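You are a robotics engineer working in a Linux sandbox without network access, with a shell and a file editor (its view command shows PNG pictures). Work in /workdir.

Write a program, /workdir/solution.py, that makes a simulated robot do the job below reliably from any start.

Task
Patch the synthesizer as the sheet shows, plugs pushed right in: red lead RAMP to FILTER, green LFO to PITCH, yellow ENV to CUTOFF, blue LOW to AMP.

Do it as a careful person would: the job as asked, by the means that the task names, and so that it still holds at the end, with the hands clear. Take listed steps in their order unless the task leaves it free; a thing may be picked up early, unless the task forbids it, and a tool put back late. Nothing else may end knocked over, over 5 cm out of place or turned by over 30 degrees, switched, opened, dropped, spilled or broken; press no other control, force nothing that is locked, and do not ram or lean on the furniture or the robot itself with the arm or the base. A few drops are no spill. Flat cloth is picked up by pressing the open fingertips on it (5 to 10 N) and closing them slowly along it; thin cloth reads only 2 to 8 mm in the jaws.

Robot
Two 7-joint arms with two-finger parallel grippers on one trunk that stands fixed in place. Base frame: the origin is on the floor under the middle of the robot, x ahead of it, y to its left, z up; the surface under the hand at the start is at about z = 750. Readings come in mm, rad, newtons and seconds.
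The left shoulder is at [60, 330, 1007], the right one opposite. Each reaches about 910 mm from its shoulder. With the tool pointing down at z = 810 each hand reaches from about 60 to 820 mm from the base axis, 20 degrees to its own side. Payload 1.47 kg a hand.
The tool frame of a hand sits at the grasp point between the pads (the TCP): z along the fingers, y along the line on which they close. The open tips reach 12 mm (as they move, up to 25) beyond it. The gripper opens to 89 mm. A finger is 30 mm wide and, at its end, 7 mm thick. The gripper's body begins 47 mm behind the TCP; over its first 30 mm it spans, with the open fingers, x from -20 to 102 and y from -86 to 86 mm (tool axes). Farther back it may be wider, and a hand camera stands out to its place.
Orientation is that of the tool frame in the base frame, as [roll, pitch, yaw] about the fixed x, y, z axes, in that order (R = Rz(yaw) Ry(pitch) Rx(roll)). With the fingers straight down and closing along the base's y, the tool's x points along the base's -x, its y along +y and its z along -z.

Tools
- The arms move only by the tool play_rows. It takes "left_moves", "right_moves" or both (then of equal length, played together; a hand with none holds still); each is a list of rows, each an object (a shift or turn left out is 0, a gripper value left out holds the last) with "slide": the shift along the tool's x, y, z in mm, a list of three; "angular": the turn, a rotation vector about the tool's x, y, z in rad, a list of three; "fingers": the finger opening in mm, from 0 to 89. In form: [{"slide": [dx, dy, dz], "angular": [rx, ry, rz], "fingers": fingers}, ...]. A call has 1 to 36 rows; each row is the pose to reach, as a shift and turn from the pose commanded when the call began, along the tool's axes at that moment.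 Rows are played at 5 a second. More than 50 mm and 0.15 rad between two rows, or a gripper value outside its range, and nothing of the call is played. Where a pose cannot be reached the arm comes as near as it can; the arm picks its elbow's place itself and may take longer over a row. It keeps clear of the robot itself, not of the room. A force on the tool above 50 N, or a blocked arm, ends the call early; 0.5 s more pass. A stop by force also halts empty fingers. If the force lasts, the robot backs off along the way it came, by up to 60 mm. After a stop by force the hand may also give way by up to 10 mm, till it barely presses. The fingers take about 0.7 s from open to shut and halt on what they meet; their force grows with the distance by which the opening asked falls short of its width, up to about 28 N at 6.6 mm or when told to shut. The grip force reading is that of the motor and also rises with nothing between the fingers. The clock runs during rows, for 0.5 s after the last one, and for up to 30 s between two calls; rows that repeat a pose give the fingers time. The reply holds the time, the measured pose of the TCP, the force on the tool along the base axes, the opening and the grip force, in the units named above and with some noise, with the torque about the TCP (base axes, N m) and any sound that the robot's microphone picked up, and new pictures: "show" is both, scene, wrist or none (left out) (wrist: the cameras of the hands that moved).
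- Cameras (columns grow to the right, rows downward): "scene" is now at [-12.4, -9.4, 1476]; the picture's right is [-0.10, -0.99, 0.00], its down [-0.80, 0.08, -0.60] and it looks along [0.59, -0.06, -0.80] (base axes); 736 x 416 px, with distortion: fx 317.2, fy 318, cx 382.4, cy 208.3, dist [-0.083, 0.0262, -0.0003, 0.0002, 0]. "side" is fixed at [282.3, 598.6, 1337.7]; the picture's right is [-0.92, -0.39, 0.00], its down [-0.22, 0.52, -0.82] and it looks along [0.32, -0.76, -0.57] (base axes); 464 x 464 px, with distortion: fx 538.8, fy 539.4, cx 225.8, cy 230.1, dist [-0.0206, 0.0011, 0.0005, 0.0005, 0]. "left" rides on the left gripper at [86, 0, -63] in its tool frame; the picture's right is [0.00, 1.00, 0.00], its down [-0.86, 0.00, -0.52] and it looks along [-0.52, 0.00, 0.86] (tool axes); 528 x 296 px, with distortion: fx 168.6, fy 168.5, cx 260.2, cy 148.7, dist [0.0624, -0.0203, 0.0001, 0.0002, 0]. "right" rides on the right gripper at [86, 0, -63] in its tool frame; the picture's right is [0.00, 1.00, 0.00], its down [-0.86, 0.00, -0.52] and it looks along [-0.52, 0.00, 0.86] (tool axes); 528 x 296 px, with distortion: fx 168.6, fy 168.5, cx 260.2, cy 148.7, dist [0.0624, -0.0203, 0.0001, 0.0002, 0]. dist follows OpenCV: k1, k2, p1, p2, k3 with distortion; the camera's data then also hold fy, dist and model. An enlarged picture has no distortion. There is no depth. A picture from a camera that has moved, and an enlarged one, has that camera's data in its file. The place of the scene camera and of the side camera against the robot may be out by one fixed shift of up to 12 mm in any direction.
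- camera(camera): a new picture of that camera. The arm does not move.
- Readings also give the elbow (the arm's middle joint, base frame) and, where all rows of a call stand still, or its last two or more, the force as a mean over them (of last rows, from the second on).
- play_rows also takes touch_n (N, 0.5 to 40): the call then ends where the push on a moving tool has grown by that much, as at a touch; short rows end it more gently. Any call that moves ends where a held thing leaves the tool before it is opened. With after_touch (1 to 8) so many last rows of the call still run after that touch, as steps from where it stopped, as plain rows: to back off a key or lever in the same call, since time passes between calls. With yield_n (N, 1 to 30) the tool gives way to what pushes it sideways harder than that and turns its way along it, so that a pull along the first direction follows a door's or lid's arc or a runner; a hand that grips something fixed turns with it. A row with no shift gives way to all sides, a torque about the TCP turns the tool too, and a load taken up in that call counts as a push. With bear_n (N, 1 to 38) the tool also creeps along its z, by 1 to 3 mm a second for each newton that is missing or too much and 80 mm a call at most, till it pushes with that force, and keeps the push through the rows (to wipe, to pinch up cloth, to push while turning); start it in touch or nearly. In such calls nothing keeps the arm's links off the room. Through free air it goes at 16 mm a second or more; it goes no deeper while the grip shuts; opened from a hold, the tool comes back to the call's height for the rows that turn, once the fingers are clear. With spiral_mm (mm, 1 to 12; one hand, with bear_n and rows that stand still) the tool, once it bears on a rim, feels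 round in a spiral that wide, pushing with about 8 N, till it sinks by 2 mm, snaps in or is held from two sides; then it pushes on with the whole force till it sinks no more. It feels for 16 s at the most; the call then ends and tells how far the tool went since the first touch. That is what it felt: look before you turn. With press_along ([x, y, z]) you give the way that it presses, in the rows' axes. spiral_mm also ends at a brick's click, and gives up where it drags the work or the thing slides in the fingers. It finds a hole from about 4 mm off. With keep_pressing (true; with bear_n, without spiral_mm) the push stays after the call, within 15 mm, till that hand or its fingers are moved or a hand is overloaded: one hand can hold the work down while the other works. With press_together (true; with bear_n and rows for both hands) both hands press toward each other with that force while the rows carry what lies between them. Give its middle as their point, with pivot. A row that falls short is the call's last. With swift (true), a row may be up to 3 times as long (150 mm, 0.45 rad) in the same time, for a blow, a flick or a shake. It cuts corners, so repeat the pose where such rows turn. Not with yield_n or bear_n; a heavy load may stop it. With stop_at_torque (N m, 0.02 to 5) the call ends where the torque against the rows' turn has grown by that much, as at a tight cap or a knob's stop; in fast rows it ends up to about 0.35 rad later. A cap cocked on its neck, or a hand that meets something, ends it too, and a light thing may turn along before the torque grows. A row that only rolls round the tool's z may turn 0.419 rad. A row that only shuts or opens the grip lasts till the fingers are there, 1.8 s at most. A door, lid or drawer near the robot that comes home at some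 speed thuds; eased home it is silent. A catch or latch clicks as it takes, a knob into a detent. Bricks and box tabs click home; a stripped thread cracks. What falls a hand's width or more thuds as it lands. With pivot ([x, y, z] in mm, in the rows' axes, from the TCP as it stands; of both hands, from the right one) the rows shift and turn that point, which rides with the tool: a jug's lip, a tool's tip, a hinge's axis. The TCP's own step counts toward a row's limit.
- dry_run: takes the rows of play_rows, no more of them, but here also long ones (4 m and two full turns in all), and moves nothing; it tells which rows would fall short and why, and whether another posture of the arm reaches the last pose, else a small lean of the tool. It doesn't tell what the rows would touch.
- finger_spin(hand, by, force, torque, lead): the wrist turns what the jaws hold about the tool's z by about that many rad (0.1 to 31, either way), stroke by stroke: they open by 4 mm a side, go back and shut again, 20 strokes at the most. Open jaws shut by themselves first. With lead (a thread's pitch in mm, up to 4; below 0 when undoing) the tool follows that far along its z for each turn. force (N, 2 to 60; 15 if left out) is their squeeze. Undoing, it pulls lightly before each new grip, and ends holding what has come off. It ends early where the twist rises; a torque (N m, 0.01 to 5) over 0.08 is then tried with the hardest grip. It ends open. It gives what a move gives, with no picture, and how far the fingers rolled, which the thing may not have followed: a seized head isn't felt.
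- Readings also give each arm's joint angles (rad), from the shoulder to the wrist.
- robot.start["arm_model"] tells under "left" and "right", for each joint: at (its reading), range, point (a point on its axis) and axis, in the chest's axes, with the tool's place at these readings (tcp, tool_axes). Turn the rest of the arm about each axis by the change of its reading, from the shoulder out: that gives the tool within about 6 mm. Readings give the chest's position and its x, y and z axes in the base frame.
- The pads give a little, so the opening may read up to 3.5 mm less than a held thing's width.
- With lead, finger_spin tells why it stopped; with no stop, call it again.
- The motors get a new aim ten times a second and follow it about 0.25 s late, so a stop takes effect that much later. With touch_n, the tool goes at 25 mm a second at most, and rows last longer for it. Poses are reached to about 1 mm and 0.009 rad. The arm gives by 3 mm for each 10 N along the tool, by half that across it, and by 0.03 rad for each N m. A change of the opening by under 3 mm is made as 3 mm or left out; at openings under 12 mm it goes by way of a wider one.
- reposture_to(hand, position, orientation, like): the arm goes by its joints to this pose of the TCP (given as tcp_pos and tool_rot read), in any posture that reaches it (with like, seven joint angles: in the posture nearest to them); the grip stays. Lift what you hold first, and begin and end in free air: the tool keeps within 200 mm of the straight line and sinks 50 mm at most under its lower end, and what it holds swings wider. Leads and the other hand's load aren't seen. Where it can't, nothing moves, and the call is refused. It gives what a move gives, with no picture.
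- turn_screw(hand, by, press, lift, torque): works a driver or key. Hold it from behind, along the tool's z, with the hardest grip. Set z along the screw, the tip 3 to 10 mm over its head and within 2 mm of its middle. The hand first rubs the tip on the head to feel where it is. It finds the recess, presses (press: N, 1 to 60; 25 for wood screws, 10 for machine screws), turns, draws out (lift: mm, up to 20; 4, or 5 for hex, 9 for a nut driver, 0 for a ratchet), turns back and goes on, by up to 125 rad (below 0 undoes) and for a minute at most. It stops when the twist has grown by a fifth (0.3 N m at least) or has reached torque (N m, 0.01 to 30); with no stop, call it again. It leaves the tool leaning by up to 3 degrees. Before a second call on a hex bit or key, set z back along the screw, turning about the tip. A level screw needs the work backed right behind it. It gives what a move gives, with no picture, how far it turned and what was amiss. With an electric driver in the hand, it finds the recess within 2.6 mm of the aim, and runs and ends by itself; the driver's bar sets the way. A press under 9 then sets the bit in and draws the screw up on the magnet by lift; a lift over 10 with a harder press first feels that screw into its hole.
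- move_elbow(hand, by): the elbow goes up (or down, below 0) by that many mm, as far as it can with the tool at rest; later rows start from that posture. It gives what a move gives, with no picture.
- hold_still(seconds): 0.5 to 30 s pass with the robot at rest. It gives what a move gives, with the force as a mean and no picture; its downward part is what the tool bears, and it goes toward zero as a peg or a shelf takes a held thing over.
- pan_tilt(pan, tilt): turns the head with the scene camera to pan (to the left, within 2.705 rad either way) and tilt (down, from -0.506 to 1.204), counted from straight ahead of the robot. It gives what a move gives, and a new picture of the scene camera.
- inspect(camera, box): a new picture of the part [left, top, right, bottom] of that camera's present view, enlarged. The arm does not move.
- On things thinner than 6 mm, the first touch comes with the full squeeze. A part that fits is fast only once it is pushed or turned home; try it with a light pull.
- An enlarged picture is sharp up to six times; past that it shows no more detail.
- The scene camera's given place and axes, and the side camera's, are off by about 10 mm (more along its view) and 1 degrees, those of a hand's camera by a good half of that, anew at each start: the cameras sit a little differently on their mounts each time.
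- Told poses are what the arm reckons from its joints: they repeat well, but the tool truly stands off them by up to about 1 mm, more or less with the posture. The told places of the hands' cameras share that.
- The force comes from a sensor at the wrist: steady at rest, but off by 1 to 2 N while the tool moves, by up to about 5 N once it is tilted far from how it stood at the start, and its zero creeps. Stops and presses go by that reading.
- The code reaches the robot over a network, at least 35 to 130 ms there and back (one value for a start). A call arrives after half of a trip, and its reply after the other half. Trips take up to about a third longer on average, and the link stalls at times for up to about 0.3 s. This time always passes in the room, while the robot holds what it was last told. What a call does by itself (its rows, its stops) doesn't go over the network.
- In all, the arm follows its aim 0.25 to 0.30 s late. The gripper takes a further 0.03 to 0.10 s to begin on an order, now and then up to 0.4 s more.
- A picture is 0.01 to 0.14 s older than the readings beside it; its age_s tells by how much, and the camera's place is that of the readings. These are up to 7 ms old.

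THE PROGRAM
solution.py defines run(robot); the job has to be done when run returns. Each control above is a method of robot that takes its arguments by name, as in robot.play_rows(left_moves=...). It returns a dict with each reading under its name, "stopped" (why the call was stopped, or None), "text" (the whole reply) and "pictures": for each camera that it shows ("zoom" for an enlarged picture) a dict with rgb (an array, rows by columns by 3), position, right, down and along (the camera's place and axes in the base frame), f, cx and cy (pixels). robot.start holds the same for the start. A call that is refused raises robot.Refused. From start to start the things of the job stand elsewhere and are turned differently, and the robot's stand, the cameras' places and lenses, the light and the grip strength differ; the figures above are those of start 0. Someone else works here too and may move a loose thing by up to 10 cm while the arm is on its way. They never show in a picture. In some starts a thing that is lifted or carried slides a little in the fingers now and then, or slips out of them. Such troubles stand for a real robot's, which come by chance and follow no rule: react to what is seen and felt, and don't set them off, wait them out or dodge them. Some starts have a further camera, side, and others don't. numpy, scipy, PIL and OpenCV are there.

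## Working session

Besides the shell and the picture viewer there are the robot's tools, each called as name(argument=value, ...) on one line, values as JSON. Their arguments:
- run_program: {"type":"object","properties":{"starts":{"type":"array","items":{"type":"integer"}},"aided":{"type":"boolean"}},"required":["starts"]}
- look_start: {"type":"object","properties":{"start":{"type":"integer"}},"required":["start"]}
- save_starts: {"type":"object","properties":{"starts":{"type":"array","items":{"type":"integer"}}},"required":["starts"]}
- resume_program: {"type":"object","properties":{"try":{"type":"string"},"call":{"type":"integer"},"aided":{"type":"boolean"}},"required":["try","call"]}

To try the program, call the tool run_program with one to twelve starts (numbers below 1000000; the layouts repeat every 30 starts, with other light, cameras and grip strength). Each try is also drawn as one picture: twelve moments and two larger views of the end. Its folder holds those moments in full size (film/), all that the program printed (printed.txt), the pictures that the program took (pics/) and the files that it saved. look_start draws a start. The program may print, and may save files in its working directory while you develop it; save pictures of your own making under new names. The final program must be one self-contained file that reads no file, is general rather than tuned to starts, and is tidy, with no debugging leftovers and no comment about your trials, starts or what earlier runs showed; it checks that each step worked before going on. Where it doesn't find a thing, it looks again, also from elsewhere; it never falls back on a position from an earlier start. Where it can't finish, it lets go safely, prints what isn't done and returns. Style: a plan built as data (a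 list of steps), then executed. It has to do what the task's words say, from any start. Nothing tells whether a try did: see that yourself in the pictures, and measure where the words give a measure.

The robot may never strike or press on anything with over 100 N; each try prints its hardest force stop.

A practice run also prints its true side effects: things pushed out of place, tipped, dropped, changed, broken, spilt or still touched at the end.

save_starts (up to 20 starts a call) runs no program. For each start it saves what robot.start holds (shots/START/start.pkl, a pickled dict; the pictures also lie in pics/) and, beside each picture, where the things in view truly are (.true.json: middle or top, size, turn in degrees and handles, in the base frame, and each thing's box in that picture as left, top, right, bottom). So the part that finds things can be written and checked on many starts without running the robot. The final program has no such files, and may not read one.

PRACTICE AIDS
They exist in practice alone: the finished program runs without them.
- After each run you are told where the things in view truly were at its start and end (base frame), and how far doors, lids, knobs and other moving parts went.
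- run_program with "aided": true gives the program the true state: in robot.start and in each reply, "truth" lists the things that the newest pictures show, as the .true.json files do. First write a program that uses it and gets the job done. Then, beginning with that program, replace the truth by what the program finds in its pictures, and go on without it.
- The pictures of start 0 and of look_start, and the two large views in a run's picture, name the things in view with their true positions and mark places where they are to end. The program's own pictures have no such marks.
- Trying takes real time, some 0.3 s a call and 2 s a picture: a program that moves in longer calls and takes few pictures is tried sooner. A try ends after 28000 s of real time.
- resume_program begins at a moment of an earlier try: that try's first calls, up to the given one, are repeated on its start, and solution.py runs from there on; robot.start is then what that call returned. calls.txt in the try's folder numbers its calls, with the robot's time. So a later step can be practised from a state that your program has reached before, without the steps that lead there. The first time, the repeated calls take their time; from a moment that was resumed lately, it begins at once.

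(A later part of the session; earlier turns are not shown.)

run_program(starts=[223,253,241,240,248,230,229,232,244,252,249,233], aided=true)

```text
start 223: the program ran to its end; ended at 1010 s after 465 calls; force stops 0; side effects: none; picture: runs/036_start223/film.png
truly, at the start (base frame, mm): red patch lead middle [699.0, 147.0, 753.0]; red plug middle [591.0, 222.0, 757.0], turned 65.0 degrees; red plug middle [573.0, 184.0, 757.0], turned 65.0 degrees; green patch lead middle [539.0, 77.0, 762.0]; green plug middle [425.0, 126.0, 757.0], turned 72.0 degrees; green plug middle [411.0, 84.0, 757.0], turned 72.0 degrees; yellow patch lead middle [701.0, -260.0, 753.0]; yellow plug middle [587.0, -247.0, 757.0], turned 102.0 degrees; yellow plug middle [595.0, -288.0, 757.0], turned 102.0 degrees; blue patch lead middle [621.0, -320.0, 753.0]; blue plug middle [492.0, -317.0, 757.0], turned 126.0 degrees; blue plug middle [517.0, -351.0, 757.0], turned 126.0 degrees; synthesizer tune knob middle [555.0, 5.0, 814.0], turned to 135.0 degrees (shut 0.0, open 270.0); synthesizer speed knob middle [558.0, -51.0, 814.0], turned to 135.0 degrees (shut 0.0, open 270.0); synthesizer level knob middle [563.0, -163.0, 814.0], turned to 135.0 degrees (shut 0.0, open 270.0); patch synthesizer middle [503.0, -82.0, 779.0], turned -87.0 degrees
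truly, at the end (base frame, mm): red patch lead middle [515.0, -68.0, 847.0]; red plug middle [453.0, -39.0, 813.0], turned 1.0 degrees; red plug middle [499.0, 8.0, 813.0], turned 107.0 degrees; green patch lead middle [462.0, -93.0, 836.0]; green plug middle [451.0, 6.0, 813.0], turned -19.0 degrees; green plug middle [503.0, -82.0, 813.0], turned -149.0 degrees; yellow patch lead middle [481.0, -76.0, 860.0]; yellow plug middle [505.0, -127.0, 813.0], turned 33.0 degrees; yellow plug middle [457.0, -129.0, 813.0], turned -164.0 degrees; blue patch lead middle [453.0, -128.0, 859.0]; blue plug middle [459.0, -174.0, 813.0], turned -166.0 degrees; blue plug middle [507.0, -172.0, 813.0], turned 9.0 degrees; synthesizer level knob middle [563.0, -163.0, 814.0], turned to 135.0 degrees (shut 0.0, open 270.0)
truly, parts that move: synthesizer tune knob turns from 0 (shut) to 270 (open) degrees: 135 at the start, 135 to 135 on the way, 135 at the end; synthesizer speed knob turns from 0 (shut) to 270 (open) degrees: 135 at the start, 135 to 135 on the way, 135 at the end; synthesizer level knob turns from 0 (shut) to 270 (open) degrees: 135 at the start, 135 to 135 on the way, 135 at the end; synthesizer decay knob turns from 0 (shut) to 270 (open) degrees: 135 at the start, 135 to 135 on the way, 135 at the end
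push a red plug into RAMP: forced
push a green plug into LFO: the left arm was refused every way to its goal
push a green plug into LFO: the left arm was refused every way to its goal
push a yellow plug into CUTOFF: forced
The synthesizer is patched.

start 253: the program ran to its end; ended at 1076 s after 486 calls; force stops 0; side effects: none; picture: runs/036_start253/film.png
truly, at the start (base frame, mm): red patch lead middle [699.0, 147.0, 753.0]; red plug middle [591.0, 222.0, 757.0], turned 65.0 degrees; red plug middle [573.0, 184.0, 757.0], turned 65.0 degrees; green patch lead middle [539.0, 77.0, 762.0]; green plug middle [425.0, 126.0, 757.0], turned 72.0 degrees; green plug middle [411.0, 84.0, 757.0], turned 72.0 degrees; yellow patch lead middle [701.0, -260.0, 753.0]; yellow plug middle [587.0, -247.0, 757.0], turned 102.0 degrees; yellow plug middle [595.0, -288.0, 757.0], turned 102.0 degrees; blue patch lead middle [621.0, -320.0, 753.0]; blue plug middle [492.0, -317.0, 757.0], turned 126.0 degrees; blue plug middle [517.0, -351.0, 757.0], turned 126.0 degrees; synthesizer level knob middle [563.0, -163.0, 814.0], turned to 135.0 degrees (shut 0.0, open 270.0); synthesizer tune knob middle [555.0, 5.0, 814.0], turned to 135.0 degrees (shut 0.0, open 270.0); synthesizer decay knob middle [560.0, -107.0, 814.0], turned to 135.0 degrees (shut 0.0, open 270.0); synthesizer speed knob middle [558.0, -51.0, 814.0], turned to 135.0 degrees (shut 0.0, open 270.0)
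truly, at the end (base frame, mm): red patch lead middle [437.0, -28.0, 867.0]; red plug middle [499.0, 8.0, 813.0], turned -63.0 degrees; red plug middle [454.0, -39.0, 813.0], turned -5.0 degrees; green patch lead middle [478.0, -98.0, 840.0]; green plug middle [451.0, 6.0, 813.0], turned -21.0 degrees; green plug middle [504.0, -82.0, 813.0], turned -108.0 degrees; yellow patch lead middle [435.0, -99.0, 867.0]; yellow plug middle [458.0, -129.0, 813.0], turned -147.0 degrees; yellow plug middle [506.0, -127.0, 813.0], turned -25.0 degrees; blue patch lead middle [486.0, -107.0, 877.0]; blue plug middle [460.0, -174.0, 813.0], turned -162.0 degrees; blue plug middle [508.0, -172.0, 813.0], turned -6.0 degrees; synthesizer level knob middle [564.0, -163.0, 814.0], turned to 135.0 degrees (shut 0.0, open 270.0)
truly, parts that move: synthesizer level knob turns from 0 (shut) to 270 (open) degrees: 135 at the start, 135 to 135 on the way, 135 at the end; synthesizer tune knob turns from 0 (shut) to 270 (open) degrees: 135 at the start, 135 to 135 on the way, 135 at the end; synthesizer decay knob turns from 0 (shut) to 270 (open) degrees: 135 at the start, 135 to 135 on the way, 135 at the end; synthesizer speed knob turns from 0 (shut) to 270 (open) degrees: 135 at the start, 135 to 135 on the way, 135 at the end
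push a red plug into FILTER: forced
push a green plug into LFO: the left arm was refused every way to its goal
push a yellow plug into ENV: there is no room for the fingers round the yellow plug
push a yellow plug into ENV: there is no room for the fingers round the yellow plug
push a yellow plug into ENV: forced
The synthesizer is patched.

start 241: the program ran to its end; ended at 932 s after 390 calls; force stops 0; side effects: none; picture: runs/036_start241/film.png
truly, at the start (base frame, mm): red patch lead middle [504.0, 188.0, 753.0]; red plug middle [387.0, 127.0, 757.0], turned 127.0 degrees; red plug middle [412.0, 94.0, 757.0], turned 127.0 degrees; green patch lead middle [766.0, 59.0, 753.0]; green plug middle [637.0, 87.0, 757.0], turned 87.0 degrees; green plug middle [635.0, 45.0, 757.0], turned 87.0 degrees; yellow patch lead middle [513.0, -323.0, 753.0]; yellow plug middle [399.0, -257.0, 757.0], turned 69.0 degrees; yellow plug middle [384.0, -296.0, 757.0], turned 69.0 degrees; blue patch lead middle [647.0, -471.0, 753.0]; blue plug middle [527.0, -416.0, 757.0], turned 74.0 degrees; blue plug middle [516.0, -456.0, 757.0], turned 74.0 degrees; synthesizer level knob middle [597.0, -221.0, 814.0], turned to 135.0 degrees (shut 0.0, open 270.0); synthesizer decay knob middle [596.0, -166.0, 814.0], turned to 135.0 degrees (shut 0.0, open 270.0); patch synthesizer middle [539.0, -139.0, 779.0], turned -88.0 degrees; synthesizer speed knob middle [594.0, -110.0, 814.0], turned to 135.0 degrees (shut 0.0, open 270.0)
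truly, at the end (base frame, mm): red patch lead middle [554.0, -114.0, 903.0]; red plug middle [536.0, -49.0, 813.0], turned -97.0 degrees; red plug middle [490.0, -96.0, 813.0], turned 0.0 degrees; green patch lead middle [486.0, -127.0, 926.0]; green plug middle [539.0, -139.0, 813.0], turned -34.0 degrees; green plug middle [488.0, -51.0, 813.0], turned -19.0 degrees; yellow patch lead middle [509.0, -117.0, 888.0]; yellow plug middle [540.0, -184.0, 813.0], turned 146.0 degrees; yellow plug middle [492.0, -186.0, 813.0], turned -168.0 degrees; blue patch lead middle [510.0, -255.0, 835.0]; blue plug middle [494.0, -231.0, 813.0], turned -101.0 degrees; blue plug middle [541.0, -229.0, 813.0], turned -88.0 degrees; synthesizer level knob middle [597.0, -221.0, 814.0], turned to 135.0 degrees (shut 0.0, open 270.0); synthesizer decay knob middle [596.0, -166.0, 814.0], turned to 135.0 degrees (shut 0.0, open 270.0)
truly, parts that move: synthesizer level knob turns from 0 (shut) to 270 (open) degrees: 135 at the start, 135 to 135 on the way, 135 at the end; synthesizer decay knob turns from 0 (shut) to 270 (open) degrees: 135 at the start, 135 to 135 on the way, 135 at the end; synthesizer speed knob turns from 0 (shut) to 270 (open) degrees: 135 at the start, 135 to 135 on the way, 135 at the end; synthesizer tune knob turns from 0 (shut) to 270 (open) degrees: 135 at the start, 135 to 135 on the way, 135 at the end
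push a green plug into LFO: forced
push a blue plug into AMP: forced
The synthesizer is patched.

start 240: the program ran to its end; ended at 840 s after 390 calls; force stops 0; side effects: none; picture: runs/036_start240/film.png
truly, at the start (base frame, mm): red patch lead middle [630.0, 198.0, 753.0]; red plug middle [500.0, 211.0, 757.0], turned 94.0 degrees; red plug middle [502.0, 170.0, 757.0], turned 94.0 degrees; green patch lead middle [491.0, 71.0, 753.0]; green plug middle [379.0, 50.0, 757.0], turned 89.0 degrees; green plug middle [378.0, 8.0, 757.0], turned 89.0 degrees; yellow patch lead middle [658.0, -267.0, 753.0]; yellow plug middle [530.0, -249.0, 757.0], turned 90.0 degrees; yellow plug middle [530.0, -291.0, 757.0], turned 90.0 degrees; blue patch lead middle [694.0, -401.0, 753.0]; blue plug middle [571.0, -355.0, 757.0], turned 78.0 degrees; blue plug middle [562.0, -396.0, 757.0], turned 79.0 degrees; synthesizer level knob middle [581.0, -176.0, 814.0], turned to 135.0 degrees (shut 0.0, open 270.0); synthesizer decay knob middle [581.0, -120.0, 814.0], turned to 135.0 degrees (shut 0.0, open 270.0); synthesizer tune knob middle [580.0, -8.0, 814.0], turned to 135.0 degrees (shut 0.0, open 270.0); patch synthesizer middle [525.0, -92.0, 779.0], turned -90.0 degrees
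truly, at the end (base frame, mm): red patch lead middle [523.0, -83.0, 857.0]; red plug middle [524.0, -2.0, 813.0], turned -106.0 degrees; red plug middle [477.0, -47.0, 813.0], turned -66.0 degrees; green patch lead middle [550.0, -36.0, 860.0]; green plug middle [476.0, -2.0, 813.0], turned -3.0 degrees; green plug middle [525.0, -92.0, 813.0], turned 154.0 degrees; yellow patch lead middle [470.0, -86.0, 896.0]; yellow plug middle [525.0, -137.0, 813.0], turned -160.0 degrees; yellow plug middle [477.0, -137.0, 813.0], turned -173.0 degrees; blue patch lead middle [498.0, -117.0, 896.0]; blue plug middle [525.0, -182.0, 813.0], turned 139.0 degrees; blue plug middle [477.0, -182.0, 813.0], turned -174.0 degrees; synthesizer level knob middle [581.0, -176.0, 814.0], turned to 135.0 degrees (shut 0.0, open 270.0)
truly, parts that move: synthesizer level knob turns from 0 (shut) to 270 (open) degrees: 135 at the start, 135 to 135 on the way, 135 at the end; synthesizer decay knob turns from 0 (shut) to 270 (open) degrees: 135 at the start, 135 to 135 on the way, 135 at the end; synthesizer tune knob turns from 0 (shut) to 270 (open) degrees: 135 at the start, 135 to 135 on the way, 135 at the end; synthesizer speed knob turns from 0 (shut) to 270 (open) degrees: 135 at the start, 135 to 135 on the way, 135 at the end
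push a red plug into FILTER: forced
push a yellow plug into ENV: forced
The synthesizer is patched.

start 248: the program ran to its end; ended at 1054 s after 453 calls; force stops 0; side effects: none; picture: runs/036_start248/film.png
truly, at the start (base frame, mm): red patch lead middle [724.0, 246.0, 753.0]; red plug middle [594.0, 226.0, 757.0], turned 108.0 degrees; red plug middle [607.0, 186.0, 757.0], turned 108.0 degrees; green patch lead middle [622.0, 122.0, 753.0]; green plug middle [497.0, 164.0, 757.0], turned 80.0 degrees; green plug middle [490.0, 123.0, 757.0], turned 80.0 degrees; yellow patch lead middle [675.0, -263.0, 753.0]; yellow plug middle [549.0, -242.0, 757.0], turned 91.0 degrees; yellow plug middle [550.0, -284.0, 757.0], turned 91.0 degrees; blue patch lead middle [702.0, -391.0, 753.0]; blue plug middle [626.0, -339.0, 757.0], turned 61.0 degrees; blue plug middle [605.0, -375.0, 757.0], turned 61.0 degrees; synthesizer tune knob middle [583.0, 10.0, 814.0], turned to 135.0 degrees (shut 0.0, open 270.0); synthesizer speed knob middle [586.0, -46.0, 814.0], turned to 135.0 degrees (shut 0.0, open 270.0); patch synthesizer middle [531.0, -76.0, 779.0], turned -88.0 degrees; synthesizer level knob middle [590.0, -158.0, 814.0], turned to 135.0 degrees (shut 0.0, open 270.0)
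truly, at the end (base frame, mm): red patch lead middle [551.0, -60.0, 861.0]; red plug middle [481.0, -33.0, 813.0], turned -1.0 degrees; red plug middle [527.0, 14.0, 813.0], turned 53.0 degrees; green patch lead middle [536.0, -56.0, 852.0]; green plug middle [531.0, -76.0, 813.0], turned -10.0 degrees; green plug middle [479.0, 12.0, 813.0], turned -61.0 degrees; yellow patch lead middle [505.0, -59.0, 889.0]; yellow plug middle [533.0, -121.0, 813.0], turned 126.0 degrees; yellow plug middle [485.0, -123.0, 813.0], turned -171.0 degrees; blue patch lead middle [515.0, -149.0, 880.0]; blue plug middle [487.0, -168.0, 813.0], turned -161.0 degrees; blue plug middle [535.0, -166.0, 813.0], turned -80.0 degrees; synthesizer level knob middle [591.0, -158.0, 814.0], turned to 135.0 degrees (shut 0.0, open 270.0)
truly, parts that move: synthesizer tune knob turns from 0 (shut) to 270 (open) degrees: 135 at the start, 135 to 135 on the way, 135 at the end; synthesizer speed knob turns from 0 (shut) to 270 (open) degrees: 135 at the start, 134.9 to 135 on the way, 134.9 at the end; synthesizer level knob turns from 0 (shut) to 270 (open) degrees: 135 at the start, 135 to 135 on the way, 135 at the end; synthesizer decay knob turns from 0 (shut) to 270 (open) degrees: 135 at the start, 135 to 135 on the way, 135 at the end
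push a green plug into PITCH: forced
push a blue plug into LOW: forced
push a blue plug into LOW: the cord is caught
push a blue plug into LOW: the hand's camera does not show the plug where it was seen
The synthesizer is patched.

start 230: the program ran to its end; ended at 815 s after 398 calls; force stops 0; side effects: none; picture: runs/036_start230/film.png
truly, at the start (base frame, mm): red patch lead middle [707.0, 194.0, 753.0]; red plug middle [605.0, 278.0, 757.0], turned 60.0 degrees; red plug middle [584.0, 242.0, 757.0], turned 60.0 degrees; green patch lead middle [596.0, 143.0, 753.0]; green plug middle [468.0, 173.0, 757.0], turned 86.0 degrees; green plug middle [465.0, 131.0, 757.0], turned 86.0 degrees; yellow patch lead middle [664.0, -216.0, 753.0]; yellow plug middle [536.0, -197.0, 757.0], turned 90.0 degrees; yellow plug middle [536.0, -239.0, 757.0], turned 90.0 degrees; blue patch lead middle [502.0, -273.0, 753.0]; blue plug middle [391.0, -204.0, 757.0], turned 67.0 degrees; blue plug middle [374.0, -242.0, 757.0], turned 67.0 degrees; synthesizer level knob middle [587.0, -126.0, 814.0], turned to 135.0 degrees (shut 0.0, open 270.0); synthesizer decay knob middle [587.0, -70.0, 814.0], turned to 135.0 degrees (shut 0.0, open 270.0); patch synthesizer middle [532.0, -41.0, 779.0], turned -91.0 degrees; synthesizer tune knob middle [589.0, 42.0, 814.0], turned to 135.0 degrees (shut 0.0, open 270.0)
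truly, at the end (base frame, mm): red patch lead middle [451.0, 0.0, 851.0]; red plug middle [484.0, 4.0, 813.0], turned -8.0 degrees; red plug middle [533.0, 49.0, 813.0], turned 19.0 degrees; green patch lead middle [503.0, -42.0, 842.0]; green plug middle [485.0, 49.0, 813.0], turned -5.0 degrees; green plug middle [532.0, -41.0, 813.0], turned 168.0 degrees; yellow patch lead middle [481.0, -109.0, 836.0]; yellow plug middle [483.0, -86.0, 813.0], turned 79.0 degrees; yellow plug middle [531.0, -86.0, 813.0], turned 92.0 degrees; blue patch lead middle [445.0, -98.0, 826.0]; blue plug middle [286.0, -106.0, 758.0], turned -86.0 degrees; blue plug middle [483.0, -131.0, 813.0], turned -165.0 degrees
truly, parts that move: synthesizer level knob turns from 0 (shut) to 270 (open) degrees: 135 at the start, 135 to 135 on the way, 135 at the end; synthesizer decay knob turns from 0 (shut) to 270 (open) degrees: 135 at the start, 135 to 135 on the way, 135 at the end; synthesizer tune knob turns from 0 (shut) to 270 (open) degrees: 135 at the start, 135 to 135 on the way, 135 at the end; synthesizer speed knob turns from 0 (shut) to 270 (open) degrees: 135 at the start, 135 to 135 on the way, 135 at the end
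push a red plug into RAMP: forced
push a yellow plug into CUTOFF: forced
push a blue plug into AMP: the synthesizer's jacks are not in view
calibrate the cameras on the synthesizer's panel: the synthesizer's jacks are not in view
calibrate the cameras on the synthesizer's panel: the synthesizer's jacks are not in view
calibrate the cameras on the synthesizer's panel: the synthesizer's jacks are not in view
calibrate the cameras on the synthesizer's panel: the synthesizer's jacks are not in view
calibrate the cameras on the synthesizer's panel: the synthesizer's jacks are not in view
calibrate the cameras on the synthesizer's panel: the synthesizer's jacks are not in view
calibrate the cameras on the synthesizer's panel: the synthesizer's jacks are not in view
calibrate the cameras on the synthesizer's panel: the synthesizer's jacks are not in view
calibrate the cameras on the synthesizer's panel: the synthesizer's jacks are not in view
calibrate the cameras on the synthesizer's panel: the synthesizer's jacks are not in view
calibrate the cameras on the synthesizer's panel: the synthesizer's jacks are not in view
Not done: calibrate the cameras on the synthesizer's panel; push a blue plug into LOW

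start 229: the program ran to its end; ended at 905 s after 392 calls; force stops 0; side effects: none; picture: runs/036_start229/film.png
truly, at the start (base frame, mm): red patch lead middle [507.0, 155.0, 753.0]; red plug middle [380.0, 137.0, 757.0], turned 100.0 degrees; red plug middle [387.0, 96.0, 757.0], turned 100.0 degrees; green patch lead middle [692.0, 69.0, 753.0]; green plug middle [578.0, 135.0, 757.0], turned 69.0 degrees; green plug middle [563.0, 96.0, 757.0], turned 69.0 degrees; yellow patch lead middle [598.0, -264.0, 753.0]; yellow plug middle [467.0, -248.0, 757.0], turned 92.0 degrees; yellow plug middle [469.0, -290.0, 757.0], turned 92.0 degrees; blue patch lead middle [697.0, -423.0, 753.0]; blue plug middle [598.0, -336.0, 757.0], turned 58.0 degrees; blue plug middle [576.0, -372.0, 757.0], turned 58.0 degrees; synthesizer tune knob middle [606.0, -5.0, 814.0], turned to 135.0 degrees (shut 0.0, open 270.0); synthesizer speed knob middle [598.0, -61.0, 814.0], turned to 135.0 degrees (shut 0.0, open 270.0); patch synthesizer middle [538.0, -80.0, 779.0], turned -98.0 degrees; synthesizer decay knob middle [590.0, -116.0, 814.0], turned to 135.0 degrees (shut 0.0, open 270.0)
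truly, at the end (base frame, mm): red patch lead middle [554.0, -71.0, 857.0]; red plug middle [497.0, -29.0, 813.0], turned -2.0 degrees; red plug middle [551.0, 9.0, 813.0], turned 101.0 degrees; green patch lead middle [585.0, -31.0, 893.0]; green plug middle [504.0, 16.0, 813.0], turned -1.0 degrees; green plug middle [538.0, -80.0, 813.0], turned 147.0 degrees; yellow patch lead middle [516.0, -131.0, 845.0]; yellow plug middle [485.0, -118.0, 813.0], turned -172.0 degrees; yellow plug middle [532.0, -125.0, 813.0], turned -81.0 degrees; blue patch lead middle [508.0, -102.0, 899.0]; blue plug middle [526.0, -169.0, 813.0], turned 136.0 degrees; blue plug middle [478.0, -163.0, 813.0], turned -172.0 degrees; synthesizer level knob middle [582.0, -171.0, 814.0], turned to 135.0 degrees (shut 0.0, open 270.0)
truly, parts that move: synthesizer tune knob turns from 0 (shut) to 270 (open) degrees: 135 at the start, 135 to 135 on the way, 135 at the end; synthesizer speed knob turns from 0 (shut) to 270 (open) degrees: 135 at the start, 135 to 135 on the way, 135 at the end; synthesizer decay knob turns from 0 (shut) to 270 (open) degrees: 135 at the start, 135 to 135 on the way, 135 at the end; synthesizer level knob turns from 0 (shut) to 270 (open) degrees: 135 at the start, 135 to 135 on the way, 135 at the end
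push a red plug into RAMP: forced
push a yellow plug into CUTOFF: forced
The synthesizer is patched.

start 232: the program ran to its end; ended at 880 s after 407 calls; force stops 0; side effects: none; picture: runs/036_start232/film.png
truly, at the start (base frame, mm): red patch lead middle [674.0, 320.0, 753.0]; red plug middle [548.0, 281.0, 757.0], turned 116.0 degrees; red plug middle [567.0, 244.0, 757.0], turned 116.0 degrees; green patch lead middle [707.0, 148.0, 753.0]; green plug middle [579.0, 176.0, 757.0], turned 87.0 degrees; green plug middle [577.0, 134.0, 757.0], turned 87.0 degrees; yellow patch lead middle [664.0, -218.0, 753.0]; yellow plug middle [537.0, -186.0, 757.0], turned 85.0 degrees; yellow plug middle [533.0, -227.0, 757.0], turned 85.0 degrees; blue patch lead middle [701.0, -295.0, 754.0]; blue plug middle [609.0, -304.0, 757.0], turned 76.0 degrees; blue plug middle [598.0, -344.0, 757.0], turned 76.0 degrees; synthesizer level knob middle [591.0, -113.0, 814.0], turned to 135.0 degrees (shut 0.0, open 270.0); synthesizer decay knob middle [596.0, -57.0, 814.0], turned to 135.0 degrees (shut 0.0, open 270.0); patch synthesizer middle [542.0, -25.0, 779.0], turned -94.0 degrees; synthesizer speed knob middle [600.0, -1.0, 814.0], turned to 135.0 degrees (shut 0.0, open 270.0)
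truly, at the end (base frame, mm): red patch lead middle [559.0, -13.0, 883.0]; red plug middle [497.0, 24.0, 813.0], turned -7.0 degrees; red plug middle [548.0, 65.0, 813.0], turned 102.0 degrees; green patch lead middle [518.0, -27.0, 842.0]; green plug middle [501.0, 68.0, 813.0], turned -50.0 degrees; green plug middle [542.0, -25.0, 813.0], turned 164.0 degrees; yellow patch lead middle [518.0, 1.0, 886.0]; yellow plug middle [538.0, -70.0, 813.0], turned 104.0 degrees; yellow plug middle [491.0, -66.0, 813.0], turned -171.0 degrees; blue patch lead middle [455.0, -136.0, 863.0]; blue plug middle [487.0, -111.0, 813.0], turned -168.0 degrees; blue plug middle [535.0, -115.0, 813.0], turned -99.0 degrees
truly, parts that move: synthesizer level knob turns from 0 (shut) to 270 (open) degrees: 135 at the start, 135 to 135 on the way, 135 at the end; synthesizer decay knob turns from 0 (shut) to 270 (open) degrees: 135 at the start, 135 to 135 on the way, 135 at the end; synthesizer speed knob turns from 0 (shut) to 270 (open) degrees: 135 at the start, 135 to 135 on the way, 135 at the end; synthesizer tune knob turns from 0 (shut) to 270 (open) degrees: 135 at the start, 135 to 135 on the way, 135 at the end
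push a green plug into PITCH: forced
push a blue plug into LOW: forced
The synthesizer is patched.

start 244: the program ran to its end; ended at 878 s after 381 calls; force stops 0; side effects: none; picture: runs/036_start244/film.png
truly, at the start (base frame, mm): red patch lead middle [608.0, 323.0, 753.0]; red plug middle [476.0, 315.0, 757.0], turned 103.0 degrees; red plug middle [486.0, 274.0, 757.0], turned 103.0 degrees; green patch lead middle [615.0, 201.0, 753.0]; green plug middle [486.0, 227.0, 757.0], turned 88.0 degrees; green plug middle [484.0, 185.0, 757.0], turned 88.0 degrees; yellow patch lead middle [661.0, -166.0, 753.0]; yellow plug middle [536.0, -146.0, 757.0], turned 88.0 degrees; yellow plug middle [534.0, -188.0, 757.0], turned 88.0 degrees; blue patch lead middle [520.0, -304.0, 753.0]; blue plug middle [410.0, -232.0, 757.0], turned 66.0 degrees; blue plug middle [393.0, -270.0, 757.0], turned 66.0 degrees; synthesizer tune knob middle [615.0, 97.0, 814.0], turned to 135.0 degrees (shut 0.0, open 270.0); synthesizer speed knob middle [608.0, 41.0, 814.0], turned to 135.0 degrees (shut 0.0, open 270.0); patch synthesizer middle [549.0, 20.0, 779.0], turned -97.0 degrees; synthesizer decay knob middle [602.0, -14.0, 814.0], turned to 135.0 degrees (shut 0.0, open 270.0)
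truly, at the end (base frame, mm): red patch lead middle [587.0, 57.0, 892.0]; red plug middle [507.0, 70.0, 813.0], turned -10.0 degrees; red plug middle [560.0, 109.0, 813.0], turned 50.0 degrees; green patch lead middle [585.0, 40.0, 891.0]; green plug middle [512.0, 115.0, 813.0], turned -6.0 degrees; green plug middle [549.0, 20.0, 813.0], turned 102.0 degrees; yellow patch lead middle [517.0, 39.0, 893.0]; yellow plug middle [544.0, -25.0, 813.0], turned 127.0 degrees; yellow plug middle [497.0, -19.0, 813.0], turned -177.0 degrees; blue patch lead middle [471.0, -31.0, 854.0]; blue plug middle [539.0, -69.0, 813.0], turned -146.0 degrees; blue plug middle [491.0, -64.0, 813.0], turned 17.0 degrees
truly, parts that move: synthesizer tune knob turns from 0 (shut) to 270 (open) degrees: 135 at the start, 135 to 135 on the way, 135 at the end; synthesizer speed knob turns from 0 (shut) to 270 (open) degrees: 135 at the start, 135 to 135 on the way, 135 at the end; synthesizer decay knob turns from 0 (shut) to 270 (open) degrees: 135 at the start, 135 to 135 on the way, 135 at the end; synthesizer level knob turns from 0 (shut) to 270 (open) degrees: 135 at the start, 135 to 135 on the way, 135 at the end
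push a green plug into LFO: forced
push a blue plug into AMP: forced
The synthesizer is patched.

start 252: the program ran to its end; ended at 1009 s after 423 calls; force stops 0; side effects: none; picture: runs/036_start252/film.png
truly, at the start (base frame, mm): red patch lead middle [554.0, 142.0, 753.0]; red plug middle [457.0, 228.0, 757.0], turned 62.0 degrees; red plug middle [433.0, 195.0, 757.0], turned 57.0 degrees; green patch lead middle [587.0, 100.0, 755.0]; green plug middle [460.0, 138.0, 757.0], turned 80.0 degrees; green plug middle [457.0, 97.0, 757.0], turned 82.0 degrees; yellow patch lead middle [545.0, -347.0, 759.0]; yellow plug middle [445.0, -263.0, 757.0], turned 59.0 degrees; yellow plug middle [423.0, -299.0, 757.0], turned 59.0 degrees; blue patch lead middle [661.0, -281.0, 753.0]; blue plug middle [545.0, -343.0, 757.0], turned 127.0 degrees; blue plug middle [571.0, -376.0, 757.0], turned 127.0 degrees; synthesizer level knob middle [605.0, -159.0, 814.0], turned to 135.0 degrees (shut 0.0, open 270.0); synthesizer tune knob middle [614.0, 9.0, 814.0], turned to 135.0 degrees (shut 0.0, open 270.0); synthesizer speed knob middle [611.0, -47.0, 814.0], turned to 135.0 degrees (shut 0.0, open 270.0); synthesizer decay knob middle [608.0, -103.0, 814.0], turned to 135.0 degrees (shut 0.0, open 270.0)
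truly, at the end (base frame, mm): red patch lead middle [563.0, -66.0, 878.0]; red plug middle [509.0, -25.0, 813.0], turned -12.0 degrees; red plug middle [559.0, 17.0, 813.0], turned 59.0 degrees; green patch lead middle [521.0, -76.0, 844.0]; green plug middle [511.0, 20.0, 813.0], turned -15.0 degrees; green plug middle [554.0, -72.0, 813.0], turned 149.0 degrees; yellow patch lead middle [548.0, -54.0, 890.0]; yellow plug middle [503.0, -115.0, 813.0], turned -170.0 degrees; yellow plug middle [551.0, -117.0, 813.0], turned -138.0 degrees; blue patch lead middle [516.0, -98.0, 900.0]; blue plug middle [548.0, -162.0, 813.0], turned 111.0 degrees; blue plug middle [501.0, -160.0, 813.0], turned -169.0 degrees
truly, parts that move: synthesizer level knob turns from 0 (shut) to 270 (open) degrees: 135 at the start, 135 to 135 on the way, 135 at the end; synthesizer tune knob turns from 0 (shut) to 270 (open) degrees: 135 at the start, 135 to 135 on the way, 135 at the end; synthesizer speed knob turns from 0 (shut) to 270 (open) degrees: 135 at the start, 135 to 135 on the way, 135 at the end; synthesizer decay knob turns from 0 (shut) to 270 (open) degrees: 135 at the start, 135 to 135 on the way, 135 at the end
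push a red plug into FILTER: forced
push a yellow plug into ENV: forced
The synthesizer is patched.

start 249: the program ran to its end; ended at 913 s after 403 calls; force stops 0; side effects: none; picture: runs/036_start249/film.png
truly, at the start (base frame, mm): red patch lead middle [598.0, 424.0, 753.0]; red plug middle [471.0, 390.0, 757.0], turned 114.0 degrees; red plug middle [488.0, 352.0, 757.0], turned 114.0 degrees; green patch lead middle [594.0, 344.0, 753.0]; green plug middle [476.0, 284.0, 757.0], turned 126.0 degrees; green plug middle [501.0, 251.0, 757.0], turned 126.0 degrees; yellow patch lead middle [551.0, -28.0, 753.0]; yellow plug middle [422.0, -6.0, 757.0], turned 90.0 degrees; yellow plug middle [421.0, -48.0, 757.0], turned 90.0 degrees; blue patch lead middle [625.0, -139.0, 753.0]; blue plug middle [493.0, -136.0, 757.0], turned 98.0 degrees; blue plug middle [499.0, -178.0, 757.0], turned 98.0 degrees; synthesizer level knob middle [649.0, -12.0, 814.0], turned to 135.0 degrees (shut 0.0, open 270.0); synthesizer decay knob middle [651.0, 44.0, 814.0], turned to 135.0 degrees (shut 0.0, open 270.0); patch synthesizer middle [597.0, 75.0, 779.0], turned -93.0 degrees; synthesizer speed knob middle [654.0, 100.0, 814.0], turned to 135.0 degrees (shut 0.0, open 270.0)
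truly, at the end (base frame, mm): red patch lead middle [613.0, 85.0, 863.0]; red plug middle [550.0, 123.0, 813.0], turned 0.0 degrees; red plug middle [600.0, 165.0, 813.0], turned 51.0 degrees; green patch lead middle [557.0, 130.0, 842.0]; green plug middle [552.0, 168.0, 813.0], turned -149.0 degrees; green plug middle [596.0, 76.0, 813.0], turned -101.0 degrees; yellow patch lead middle [617.0, 38.0, 904.0]; yellow plug middle [594.0, 31.0, 813.0], turned 109.0 degrees; yellow plug middle [546.0, 33.0, 813.0], turned -172.0 degrees; blue patch lead middle [555.0, 54.0, 890.0]; blue plug middle [592.0, -14.0, 813.0], turned 130.0 degrees; blue plug middle [543.0, -12.0, 813.0], turned -162.0 degrees
truly, parts that move: synthesizer level knob turns from 0 (shut) to 270 (open) degrees: 135 at the start, 135 to 135 on the way, 135 at the end; synthesizer decay knob turns from 0 (shut) to 270 (open) degrees: 135 at the start, 135 to 135 on the way, 135 at the end; synthesizer speed knob turns from 0 (shut) to 270 (open) degrees: 135 at the start, 135 to 135 on the way, 135 at the end; synthesizer tune knob turns from 0 (shut) to 270 (open) degrees: 135 at the start, 135 to 135 on the way, 135 at the end
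push a green plug into PITCH: forced
push a blue plug into LOW: forced
The synthesizer is patched.

start 233: the program ran to its end; ended at 891 s after 399 calls; force stops 0; side effects: none; picture: runs/036_start233/film.png
truly, at the start (base frame, mm): red patch lead middle [786.0, 112.0, 753.0]; red plug middle [667.0, 168.0, 757.0], turned 74.0 degrees; red plug middle [656.0, 128.0, 757.0], turned 74.0 degrees; green patch lead middle [589.0, 16.0, 753.0]; green plug middle [471.0, 52.0, 757.0], turned 69.0 degrees; green plug middle [456.0, 13.0, 757.0], turned 69.0 degrees; yellow patch lead middle [579.0, -246.0, 753.0]; yellow plug middle [450.0, -220.0, 758.0], turned 87.0 degrees; yellow plug middle [448.0, -261.0, 757.0], turned 87.0 degrees; blue patch lead middle [750.0, -390.0, 753.0]; blue plug middle [647.0, -422.0, 757.0], turned 103.0 degrees; blue plug middle [657.0, -462.0, 757.0], turned 103.0 degrees; synthesizer level knob middle [671.0, -221.0, 814.0], turned to 135.0 degrees (shut 0.0, open 270.0); synthesizer decay knob middle [673.0, -165.0, 814.0], turned to 135.0 degrees (shut 0.0, open 270.0); patch synthesizer middle [618.0, -135.0, 779.0], turned -92.0 degrees; synthesizer speed knob middle [675.0, -109.0, 814.0], turned to 135.0 degrees (shut 0.0, open 270.0)
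truly, at the end (base frame, mm): red patch lead middle [615.0, -99.0, 923.0]; red plug middle [570.0, -88.0, 813.0], turned -45.0 degrees; red plug middle [620.0, -44.0, 813.0], turned 42.0 degrees; green patch lead middle [641.0, -110.0, 913.0]; green plug middle [617.0, -134.0, 813.0], turned -22.0 degrees; green plug middle [572.0, -43.0, 813.0], turned 1.0 degrees; yellow patch lead middle [622.0, -174.0, 923.0]; yellow plug middle [616.0, -179.0, 813.0], turned 115.0 degrees; yellow plug middle [568.0, -178.0, 813.0], turned 177.0 degrees; blue patch lead middle [561.0, -183.0, 898.0]; blue plug middle [614.0, -224.0, 813.0], turned 130.0 degrees; blue plug middle [566.0, -223.0, 813.0], turned -179.0 degrees
truly, parts that move: synthesizer level knob turns from 0 (shut) to 270 (open) degrees: 135 at the start, 135 to 135 on the way, 135 at the end; synthesizer decay knob turns from 0 (shut) to 270 (open) degrees: 135 at the start, 135 to 135 on the way, 135 at the end; synthesizer speed knob turns from 0 (shut) to 270 (open) degrees: 135 at the start, 135 to 135 on the way, 135 at the end; synthesizer tune knob turns from 0 (shut) to 270 (open) degrees: 135 at the start, 135 to 135 on the way, 135 at the end
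push a red plug into FILTER: forced
push a yellow plug into ENV: forced
The synthesizer is patched.
```

```bash
cd /workdir; cat src/d_panel.py; cat src/c_view.py; ls runs/036_start230/pics | tail -32 | head -12; tail -25 runs/036_start230/out.txt | cut -c1-200
```

```text
# ---------------------------------------------------------------- finding the synthesizer

def panel_grid(x0, x1, y0, y1, step):
    x, y = np.meshgrid(np.arange(x0, x1 + step / 2, step), np.arange(y0, y1 + step / 2, step), indexing="ij")
    return np.stack([x, y, np.zeros_like(x)], -1)


def blurred(image, sigma):
    return cv2.GaussianBlur(image, (0, 0), max(float(sigma), 0.3))


def peak(scores):
    """The highest score and its place, to a fraction of a cell; None for the place if it lies on the border."""
    i, j = np.unravel_index(scores.argmax(), scores.shape)
    if not (0 < i < scores.shape[0] - 1 and 0 < j < scores.shape[1] - 1):
        return scores[i, j], None
    lines = scores[i - 1:i + 2, j], scores[i, j - 1:j + 2]
    return scores[i, j], np.array([i, j]) + [(a - c) / min(2 * (a - 2 * b + c), -1e-9) for a, b, c in lines]


class Panel:
    """Where the synthesizer stands: pose is (x, y, yaw) and z the height of its panel.

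    Until the cameras are calibrated the panel may look too large or small; a pose then has a scale as well.
    """

    STEP, FACE, TOLERANCE = 0.5, (-80.0, 26.0, -118.0, 118.0), 5.0
    GRID = panel_grid(*FACE, STEP)

    def __init__(self):
        self.pose, self.z, self.calibrated = None, TABLE_Z + CASE_HEIGHT, False
        x, y = self.GRID[..., 0], self.GRID[..., 1]
        face = np.zeros(x.shape, np.float32)
        for jack in JACKS.values():
            ring = np.hypot(x - jack[0], y - jack[1])
            face[(ring > 3.8) & (ring < 9.2)] = 0.6
            face[(abs(x + 20) < 6.5) & (abs(y - jack[1]) < 21)] = 0.8
            face[(abs(x + 67) < 4) & (abs(y - jack[1]) < 17)] = 0.4
        self.face = blurred(face, 1.5)
        self.marks = [self.mark(jack, 11.5, 11.5) for jack in JACKS.values()]
        self.ring = self.mark(JACKS["LFO"], 10, 10)[1]

    def mark(self, point, *half):
        """A point of the panel, and the pattern around it."""
        (i, j), (di, dj) = ((point[:2] - self.FACE[::2]) / self.STEP).astype(int), (int(h / self.STEP) for h in half)
        return point, self.face[i - di:i + di + 1, j - dj:j + dj + 1]

    @property
    def yaw(self):
        return self.pose[2]

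    @property
    def table(self):
        return self.z - CASE_HEIGHT

    def to_base(self, points, pose=None):
        x, y, yaw, scale = (*(self.pose if pose is None else pose), 1.0)[:4]
        return scale * np.asarray(points, float) @ turn(UP * yaw).T + [x, y, self.z]

    def to_panel(self, points):
        return (points - self.to_base(np.zeros(3))) @ turn(UP * self.yaw)

    def box(self, low, high):
        return box_between(low, high, self.to_base(np.zeros(3)), turn(UP * self.yaw))

    def outline(self, margin, pose=None):
        return self.to_base(around(np.array([-25.0, 0.0, 0.0]), 65 + margin, 130 + margin), pose)

    def shades(self, view, place, blur):
        """The view's brightness, smoothed over blur mm; strong colours count as dark."""
        return blurred(np.sqrt(view.rgb.min(2).astype(np.float32) + 4), blur * view.scale(place))

    def search(self, view, guess, reach, swing):
        """The pose, within reach and swing of the guess, at which the view looks most like the panel, or None."""
        step, (x0, x1, y0, y1) = 2.0, self.FACE
        image = self.shades(view, self.to_base(np.zeros(3), guess), 1.2)
        pattern = blurred(self.face, 2.4)[::4, ::4]
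        pattern = pattern - blurred(pattern, 5)
        grid, best = panel_grid(x0 - reach, x1 + reach, y0 - reach, y1 + reach, step), (0.0, None)
        yaws = guess[2] + np.linspace(-swing, swing, 2 * int(swing / (2.5 * DEG)) + 1)
        for rest in product(yaws) if self.calibrated else product(yaws, (0.86, 0.93, 1.0, 1.07, 1.15)):
            pose = (*guess[:2], *rest)
            flat = view.sample(image, self.to_base(grid, pose))
            flat = flat - blurred(flat, 5)
            flat = flat / (np.sqrt(blurred(flat ** 2, 8)) + 0.3)
            score, cell = peak(cv2.matchTemplate(flat, pattern, cv2.TM_CCORR) / np.abs(pattern).sum())
            if cell is not None and score > best[0]:
                best = score, np.array([*self.to_base([*(cell * step - reach), 0], pose)[:2], *rest])
        return best[1]

    def match(self, view, pose, marks, slack, least=0.68):
        """Those of the marks that the view shows near their places for this pose, and their pixels."""
        image = self.shades(view, self.to_base(np.zeros(3), pose), 0.4)
        points, pixels = [], []
        for mark, pattern in marks:
            x, y = (np.array(pattern.shape) - 1) / 2 * self.STEP
            if not view.shows(view.project(self.to_base(around(mark, x - 3, y - 3), pose))).all():
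                continue
            grid = self.to_base(panel_grid(-x - slack, x + slack, -y - slack, y + slack, self.STEP) + mark, pose)
            score, cell = peak(cv2.matchTemplate(view.sample(image, grid), pattern, cv2.TM_CCOEFF_NORMED))
            if cell is not None and score > least:
                points.append(mark)
                pixels.append(view.project(self.to_base(mark + [*(cell * self.STEP - slack), 0], pose)))
        return np.array(points), np.array(pixels)

    def sight(self, view, guess, reach):
        """The panel in one view: its pose, the marks seen and their pixels; None if it is not there."""
        pose = self.search(view, guess, reach, 10 * DEG)
        for slack in (7.0, 3.0):
            if pose is None:
                return None
            points, pixels = self.match(view, pose, self.marks, slack)
            if len(points) < 4:
                return None
            seen = view.on_level(pixels, self.z)
            pose = least_squares(lambda p: (self.to_base(points, p) - seen)[:, :2].ravel(), pose,
                                 loss="cauchy", x_scale="jac").x
        good = dist(self.to_base(points, pose), seen) < 4
        if good.sum() < 4 or np.ptp(points[good, 1]) < 40:
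            return None
        return pose[:3], points[good], pixels[good]

    def see_jack(self, view, jack):
        """Where a near view shows a jack; None if there is none about where it should be."""
        _, pixels = self.match(view, self.pose, [(JACKS[jack], self.ring)], 6.0, 0.62)
        return view.on_level(pixels[0], self.z) if len(pixels) else None

    def calibrate(self, sightings):
        """Fit the cameras' mountings and the panel's place to several views; give the misfit left."""
        cameras = list(dict.fromkeys(view.camera for view, _, _ in sightings))
        doubt = np.concatenate([camera.doubt for camera in cameras])

        def misfit(x):
            fixes = dict(zip(cameras, (x[4:] * doubt).reshape(-1, 6)))
            errors = []
            for view, points, pixels in sightings:
                places = self.to_base(points, x[:3]) + UP * x[3]
                errors.append((view.project(places, fixes[view.camera]) - pixels) / view.scale(places)[:, None])
            return np.concatenate(errors).ravel()

        start = np.concatenate([self.pose[:3], [0.0], np.concatenate([camera.fix for camera in cameras]) / doubt])
        x = least_squares(lambda x: np.concatenate([misfit(x) / 0.6, x[3:4] / 1.5, x[4:]]), start,
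                          loss="soft_l1", f_scale=2.0, x_scale="jac").x
        error = float(np.percentile(np.abs(misfit(x)), 95))
        if error <= self.TOLERANCE:
            self.pose, self.z, self.calibrated = x[:3], self.z + x[3], True
            for camera, fix in zip(cameras, (x[4:] * doubt).reshape(-1, 6)):
                camera.fix = fix
        return error

    def learn(self, sightings):
        """Take the panel's real look, lettering included, from the calibrated views."""
        faces = []
        for view, _, _ in sightings:
            grid = self.to_base(self.GRID)
            face = view.sample(self.shades(view, grid[0, 0], 0.4), grid)
            shown = view.shows(view.project(grid))
            faces.append(np.where(shown, (face - face[shown].mean()) / face[shown].std(), np.nan))
        self.face = np.nan_to_num(np.nanmedian(faces, 0)).astype(np.float32)
        self.marks = [self.mark(jack, 11.5, 11.5) for jack in JACKS.values()]
        self.marks += [self.mark(jack - (20, 0, 0), 9, 18) for jack in JACKS.values()]


# ---------------------------------------------------------------- cameras

def camera_frame(picture):
    axes = np.array([picture["right"], picture["down"], picture["along"]], float).T
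    return np.array(picture["position"], float), Rot.from_matrix(axes).as_matrix()


class View:
    """An enlarged picture, free of distortion, with the camera that took it."""

    def __init__(self, camera, picture):
        self.camera, self.rgb = camera, np.asarray(picture["rgb"])
        self.told = camera_frame(picture)
        self.f, self.middle = picture["f"], np.array([picture["cx"], picture["cy"]], float)
        self.size = np.array(self.rgb.shape[1::-1])

    def frame(self, fix=None):
        """The camera's place and axes, with the error of its mounting taken out."""
        fix = self.camera.fix if fix is None else fix
        pos, axes = self.told
        return pos + axes @ fix[:3], axes @ turn(fix[3:])

    def project(self, points, fix=None):
        pos, axes = self.frame(fix)
        local = (points - pos) @ axes
        return self.middle + self.f * local[..., :2] / np.maximum(local[..., 2:], 1.0)

    def scale(self, points):
        """Pixels for each mm at these points."""
        pos, axes = self.frame()
        return self.f / np.maximum((points - pos) @ axes[:, 2], 1.0)

    def on_level(self, pixels, z):
        """Where the rays through these pixels meet the height z."""
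        pos, axes = self.frame()
        flat = (np.asarray(pixels, float) - self.middle) / self.f
        rays = np.concatenate([flat, np.ones_like(flat[..., :1])], -1) @ axes.T
        return pos + rays * ((z - pos[2]) / np.minimum(rays[..., 2:], -1e-3))

    def shows(self, pixels, margin=0):
        return ((pixels >= margin) & (pixels <= self.size - 1 - margin)).all(-1)

    def sample(self, image, points):
        """The image's values at a grid of points; zero outside of it."""
        return cv2.remap(image, self.project(points).astype(np.float32), None, cv2.INTER_LINEAR)


class Camera:
    """The scene camera or a hand's camera; `fix` is the error of its mounting, as a shift and a turn."""

    def __init__(self, link, name, picture, hand=None):
        self.link, self.name, self.hand, self.lens = link, name, hand, picture
        self.fix = np.zeros(6)
        self.doubt = np.array([10.0, 10.0, 30.0, DEG, DEG, DEG]) * (0.6 if hand else 1.0)
        pos, axes = camera_frame(picture)
        tcp, rot = hand.pose if hand else (np.zeros(3), np.eye(3))
        self.mount = rot.T @ (pos - tcp), rot.T @ axes

    def look(self, points=None):
        """A picture enlarged onto these points, or of all that the camera sees."""
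        size = np.array(self.lens["rgb"].shape[1::-1], float)
        low, high = np.zeros(2), size
        if points is not None:
            tcp, rot = self.hand.pose if self.hand else (np.zeros(3), np.eye(3))
            local = (points - tcp - rot @ self.mount[0]) @ rot @ self.mount[1]
            flat = np.clip(local[:, :2] / np.maximum(local[:, 2:], 1.0), -1.6, 1.6)
            k1, k2 = self.lens.get("dist", (0, 0))[:2]
            r2 = (flat ** 2).sum(1, keepdims=True)
            pixels = flat * (1 + k1 * r2 + k2 * r2 ** 2) * self.lens["f"] + [self.lens["cx"], self.lens["cy"]]
            span = size * np.clip((np.ptp(pixels, axis=0) / size).max(), 1 / 6, 1)
            low = np.clip((pixels.min(0) + pixels.max(0) - span) / 2, 0, size - span)
            high = low + span
        box = [int(round(v)) for v in (*low, *high)]
        return View(self, self.link.call("inspect", camera=self.name, box=box)["pictures"]["zoom"])

    def aim(self, target, distance, rot):
        """The tool pose with these axes from which a hand's camera looks straight at the target."""
        return target - rot @ (self.mount[0] + distance * self.mount[1][:, 2]), rot

    def above(self, target, height):
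        """Tool poses from which a hand's camera looks straight down at the target."""
        axes = [tool_axes(azimuth * DEG, tilt * DEG) for azimuth, tilt in product(range(-90, 91, 45), (15, 8))]
        return [(target + height * UP - rot @ self.mount[0], rot) for rot in axes]


def around(point, x, y=None, z=0.0):
    return point + np.array(list(product((-x, x), (-(y or x), y or x), (-z, z))))

433_zoom.json
433_zoom.png
434_scene.json
434_scene.png
435_zoom.json
435_zoom.png
436_zoom.json
436_zoom.png
437_scene.json
437_scene.png
438_zoom.json
438_zoom.png
[325 686]   grasp right lean 15 (0.0, 28, 6.0) cost 1.7  [ 371.2 -237.9  757.2] [ 9.2 -4.   0.1] err along/across/z [2.3 2.6 0.3] yaw -0 slope 0/0
[330 692]   grasp right lean 15 (0.0, 28, 6.0) cost 4.6  [ 368.9 -239.6  756.6] [ 9.3 -3.7  0. ] err along/across/z [ 0.8  0.4 -0.4] yaw 1 slope 0/0
[338 707]   shut 14.0 27.8 err along/across/z [ 1.   0.5 -0.3] yaw 1 slope 0/1 dz [0.2 0.5 0.6]
[342 727]   raised 4.0  [ 351.2 -258.5 1204.4]
[347 739]   laid [281.6 -94.7 756.7]
[349 741]   carried az 105 [-0.1  0.4  0.   2.   1.1  1.6 -2.5]
[350 741]   swivel 8 0.83
[351 741]   jack [-0.4  1.1  0. ]
[351 741]   hold err [-0.4 -0.5  0.3] tilt 1/0 CORD
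[355 751]   hole True [-1.2  0.4 19.9]
[356 757]   *  756.8 push_home play_rows r [488.7, -151.1, 830.8] F[0.2, 1.0, 0.8] op 14.0 27.5 q[-0.2  0.7  0.1  1.9  1.1  1.6 -2.7] {'bear_n': 25.0} snap row 4 (right hand): it sank and bears again,
[359 766]   inserted
[364 777] !! push a blue plug into AMP: the synthesizer's jacks are not in view
[367 778] !! calibrate the cameras on the synthesizer's panel: the synthesizer's jacks are not in view
[370 782] !! calibrate the cameras on the synthesizer's panel: the synthesizer's jacks are not in view
[373 785] !! calibrate the cameras on the synthesizer's panel: the synthesizer's jacks are not in view
[376 789] !! calibrate the cameras on the synthesizer's panel: the synthesizer's jacks are not in view
[379 792] !! calibrate the cameras on the synthesizer's panel: the synthesizer's jacks are not in view
[382 795] !! calibrate the cameras on the synthesizer's panel: the synthesizer's jacks are not in view
[385 799] !! calibrate the cameras on the synthesizer's panel: the synthesizer's jacks are not in view
[388 803] !! calibrate the cameras on the synthesizer's panel: the synthesizer's jacks are not in view
[391 806] !! calibrate the cameras on the synthesizer's panel: the synthesizer's jacks are not in view
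[394 809] !! calibrate the cameras on the synthesizer's panel: the synthesizer's jacks are not in view
[397 812] !! calibrate the cameras on the synthesizer's panel: the synthesizer's jacks are not in view
[397 812] !! Not done: calibrate the cameras on the synthesizer's panel; push a blue plug into LOW
```

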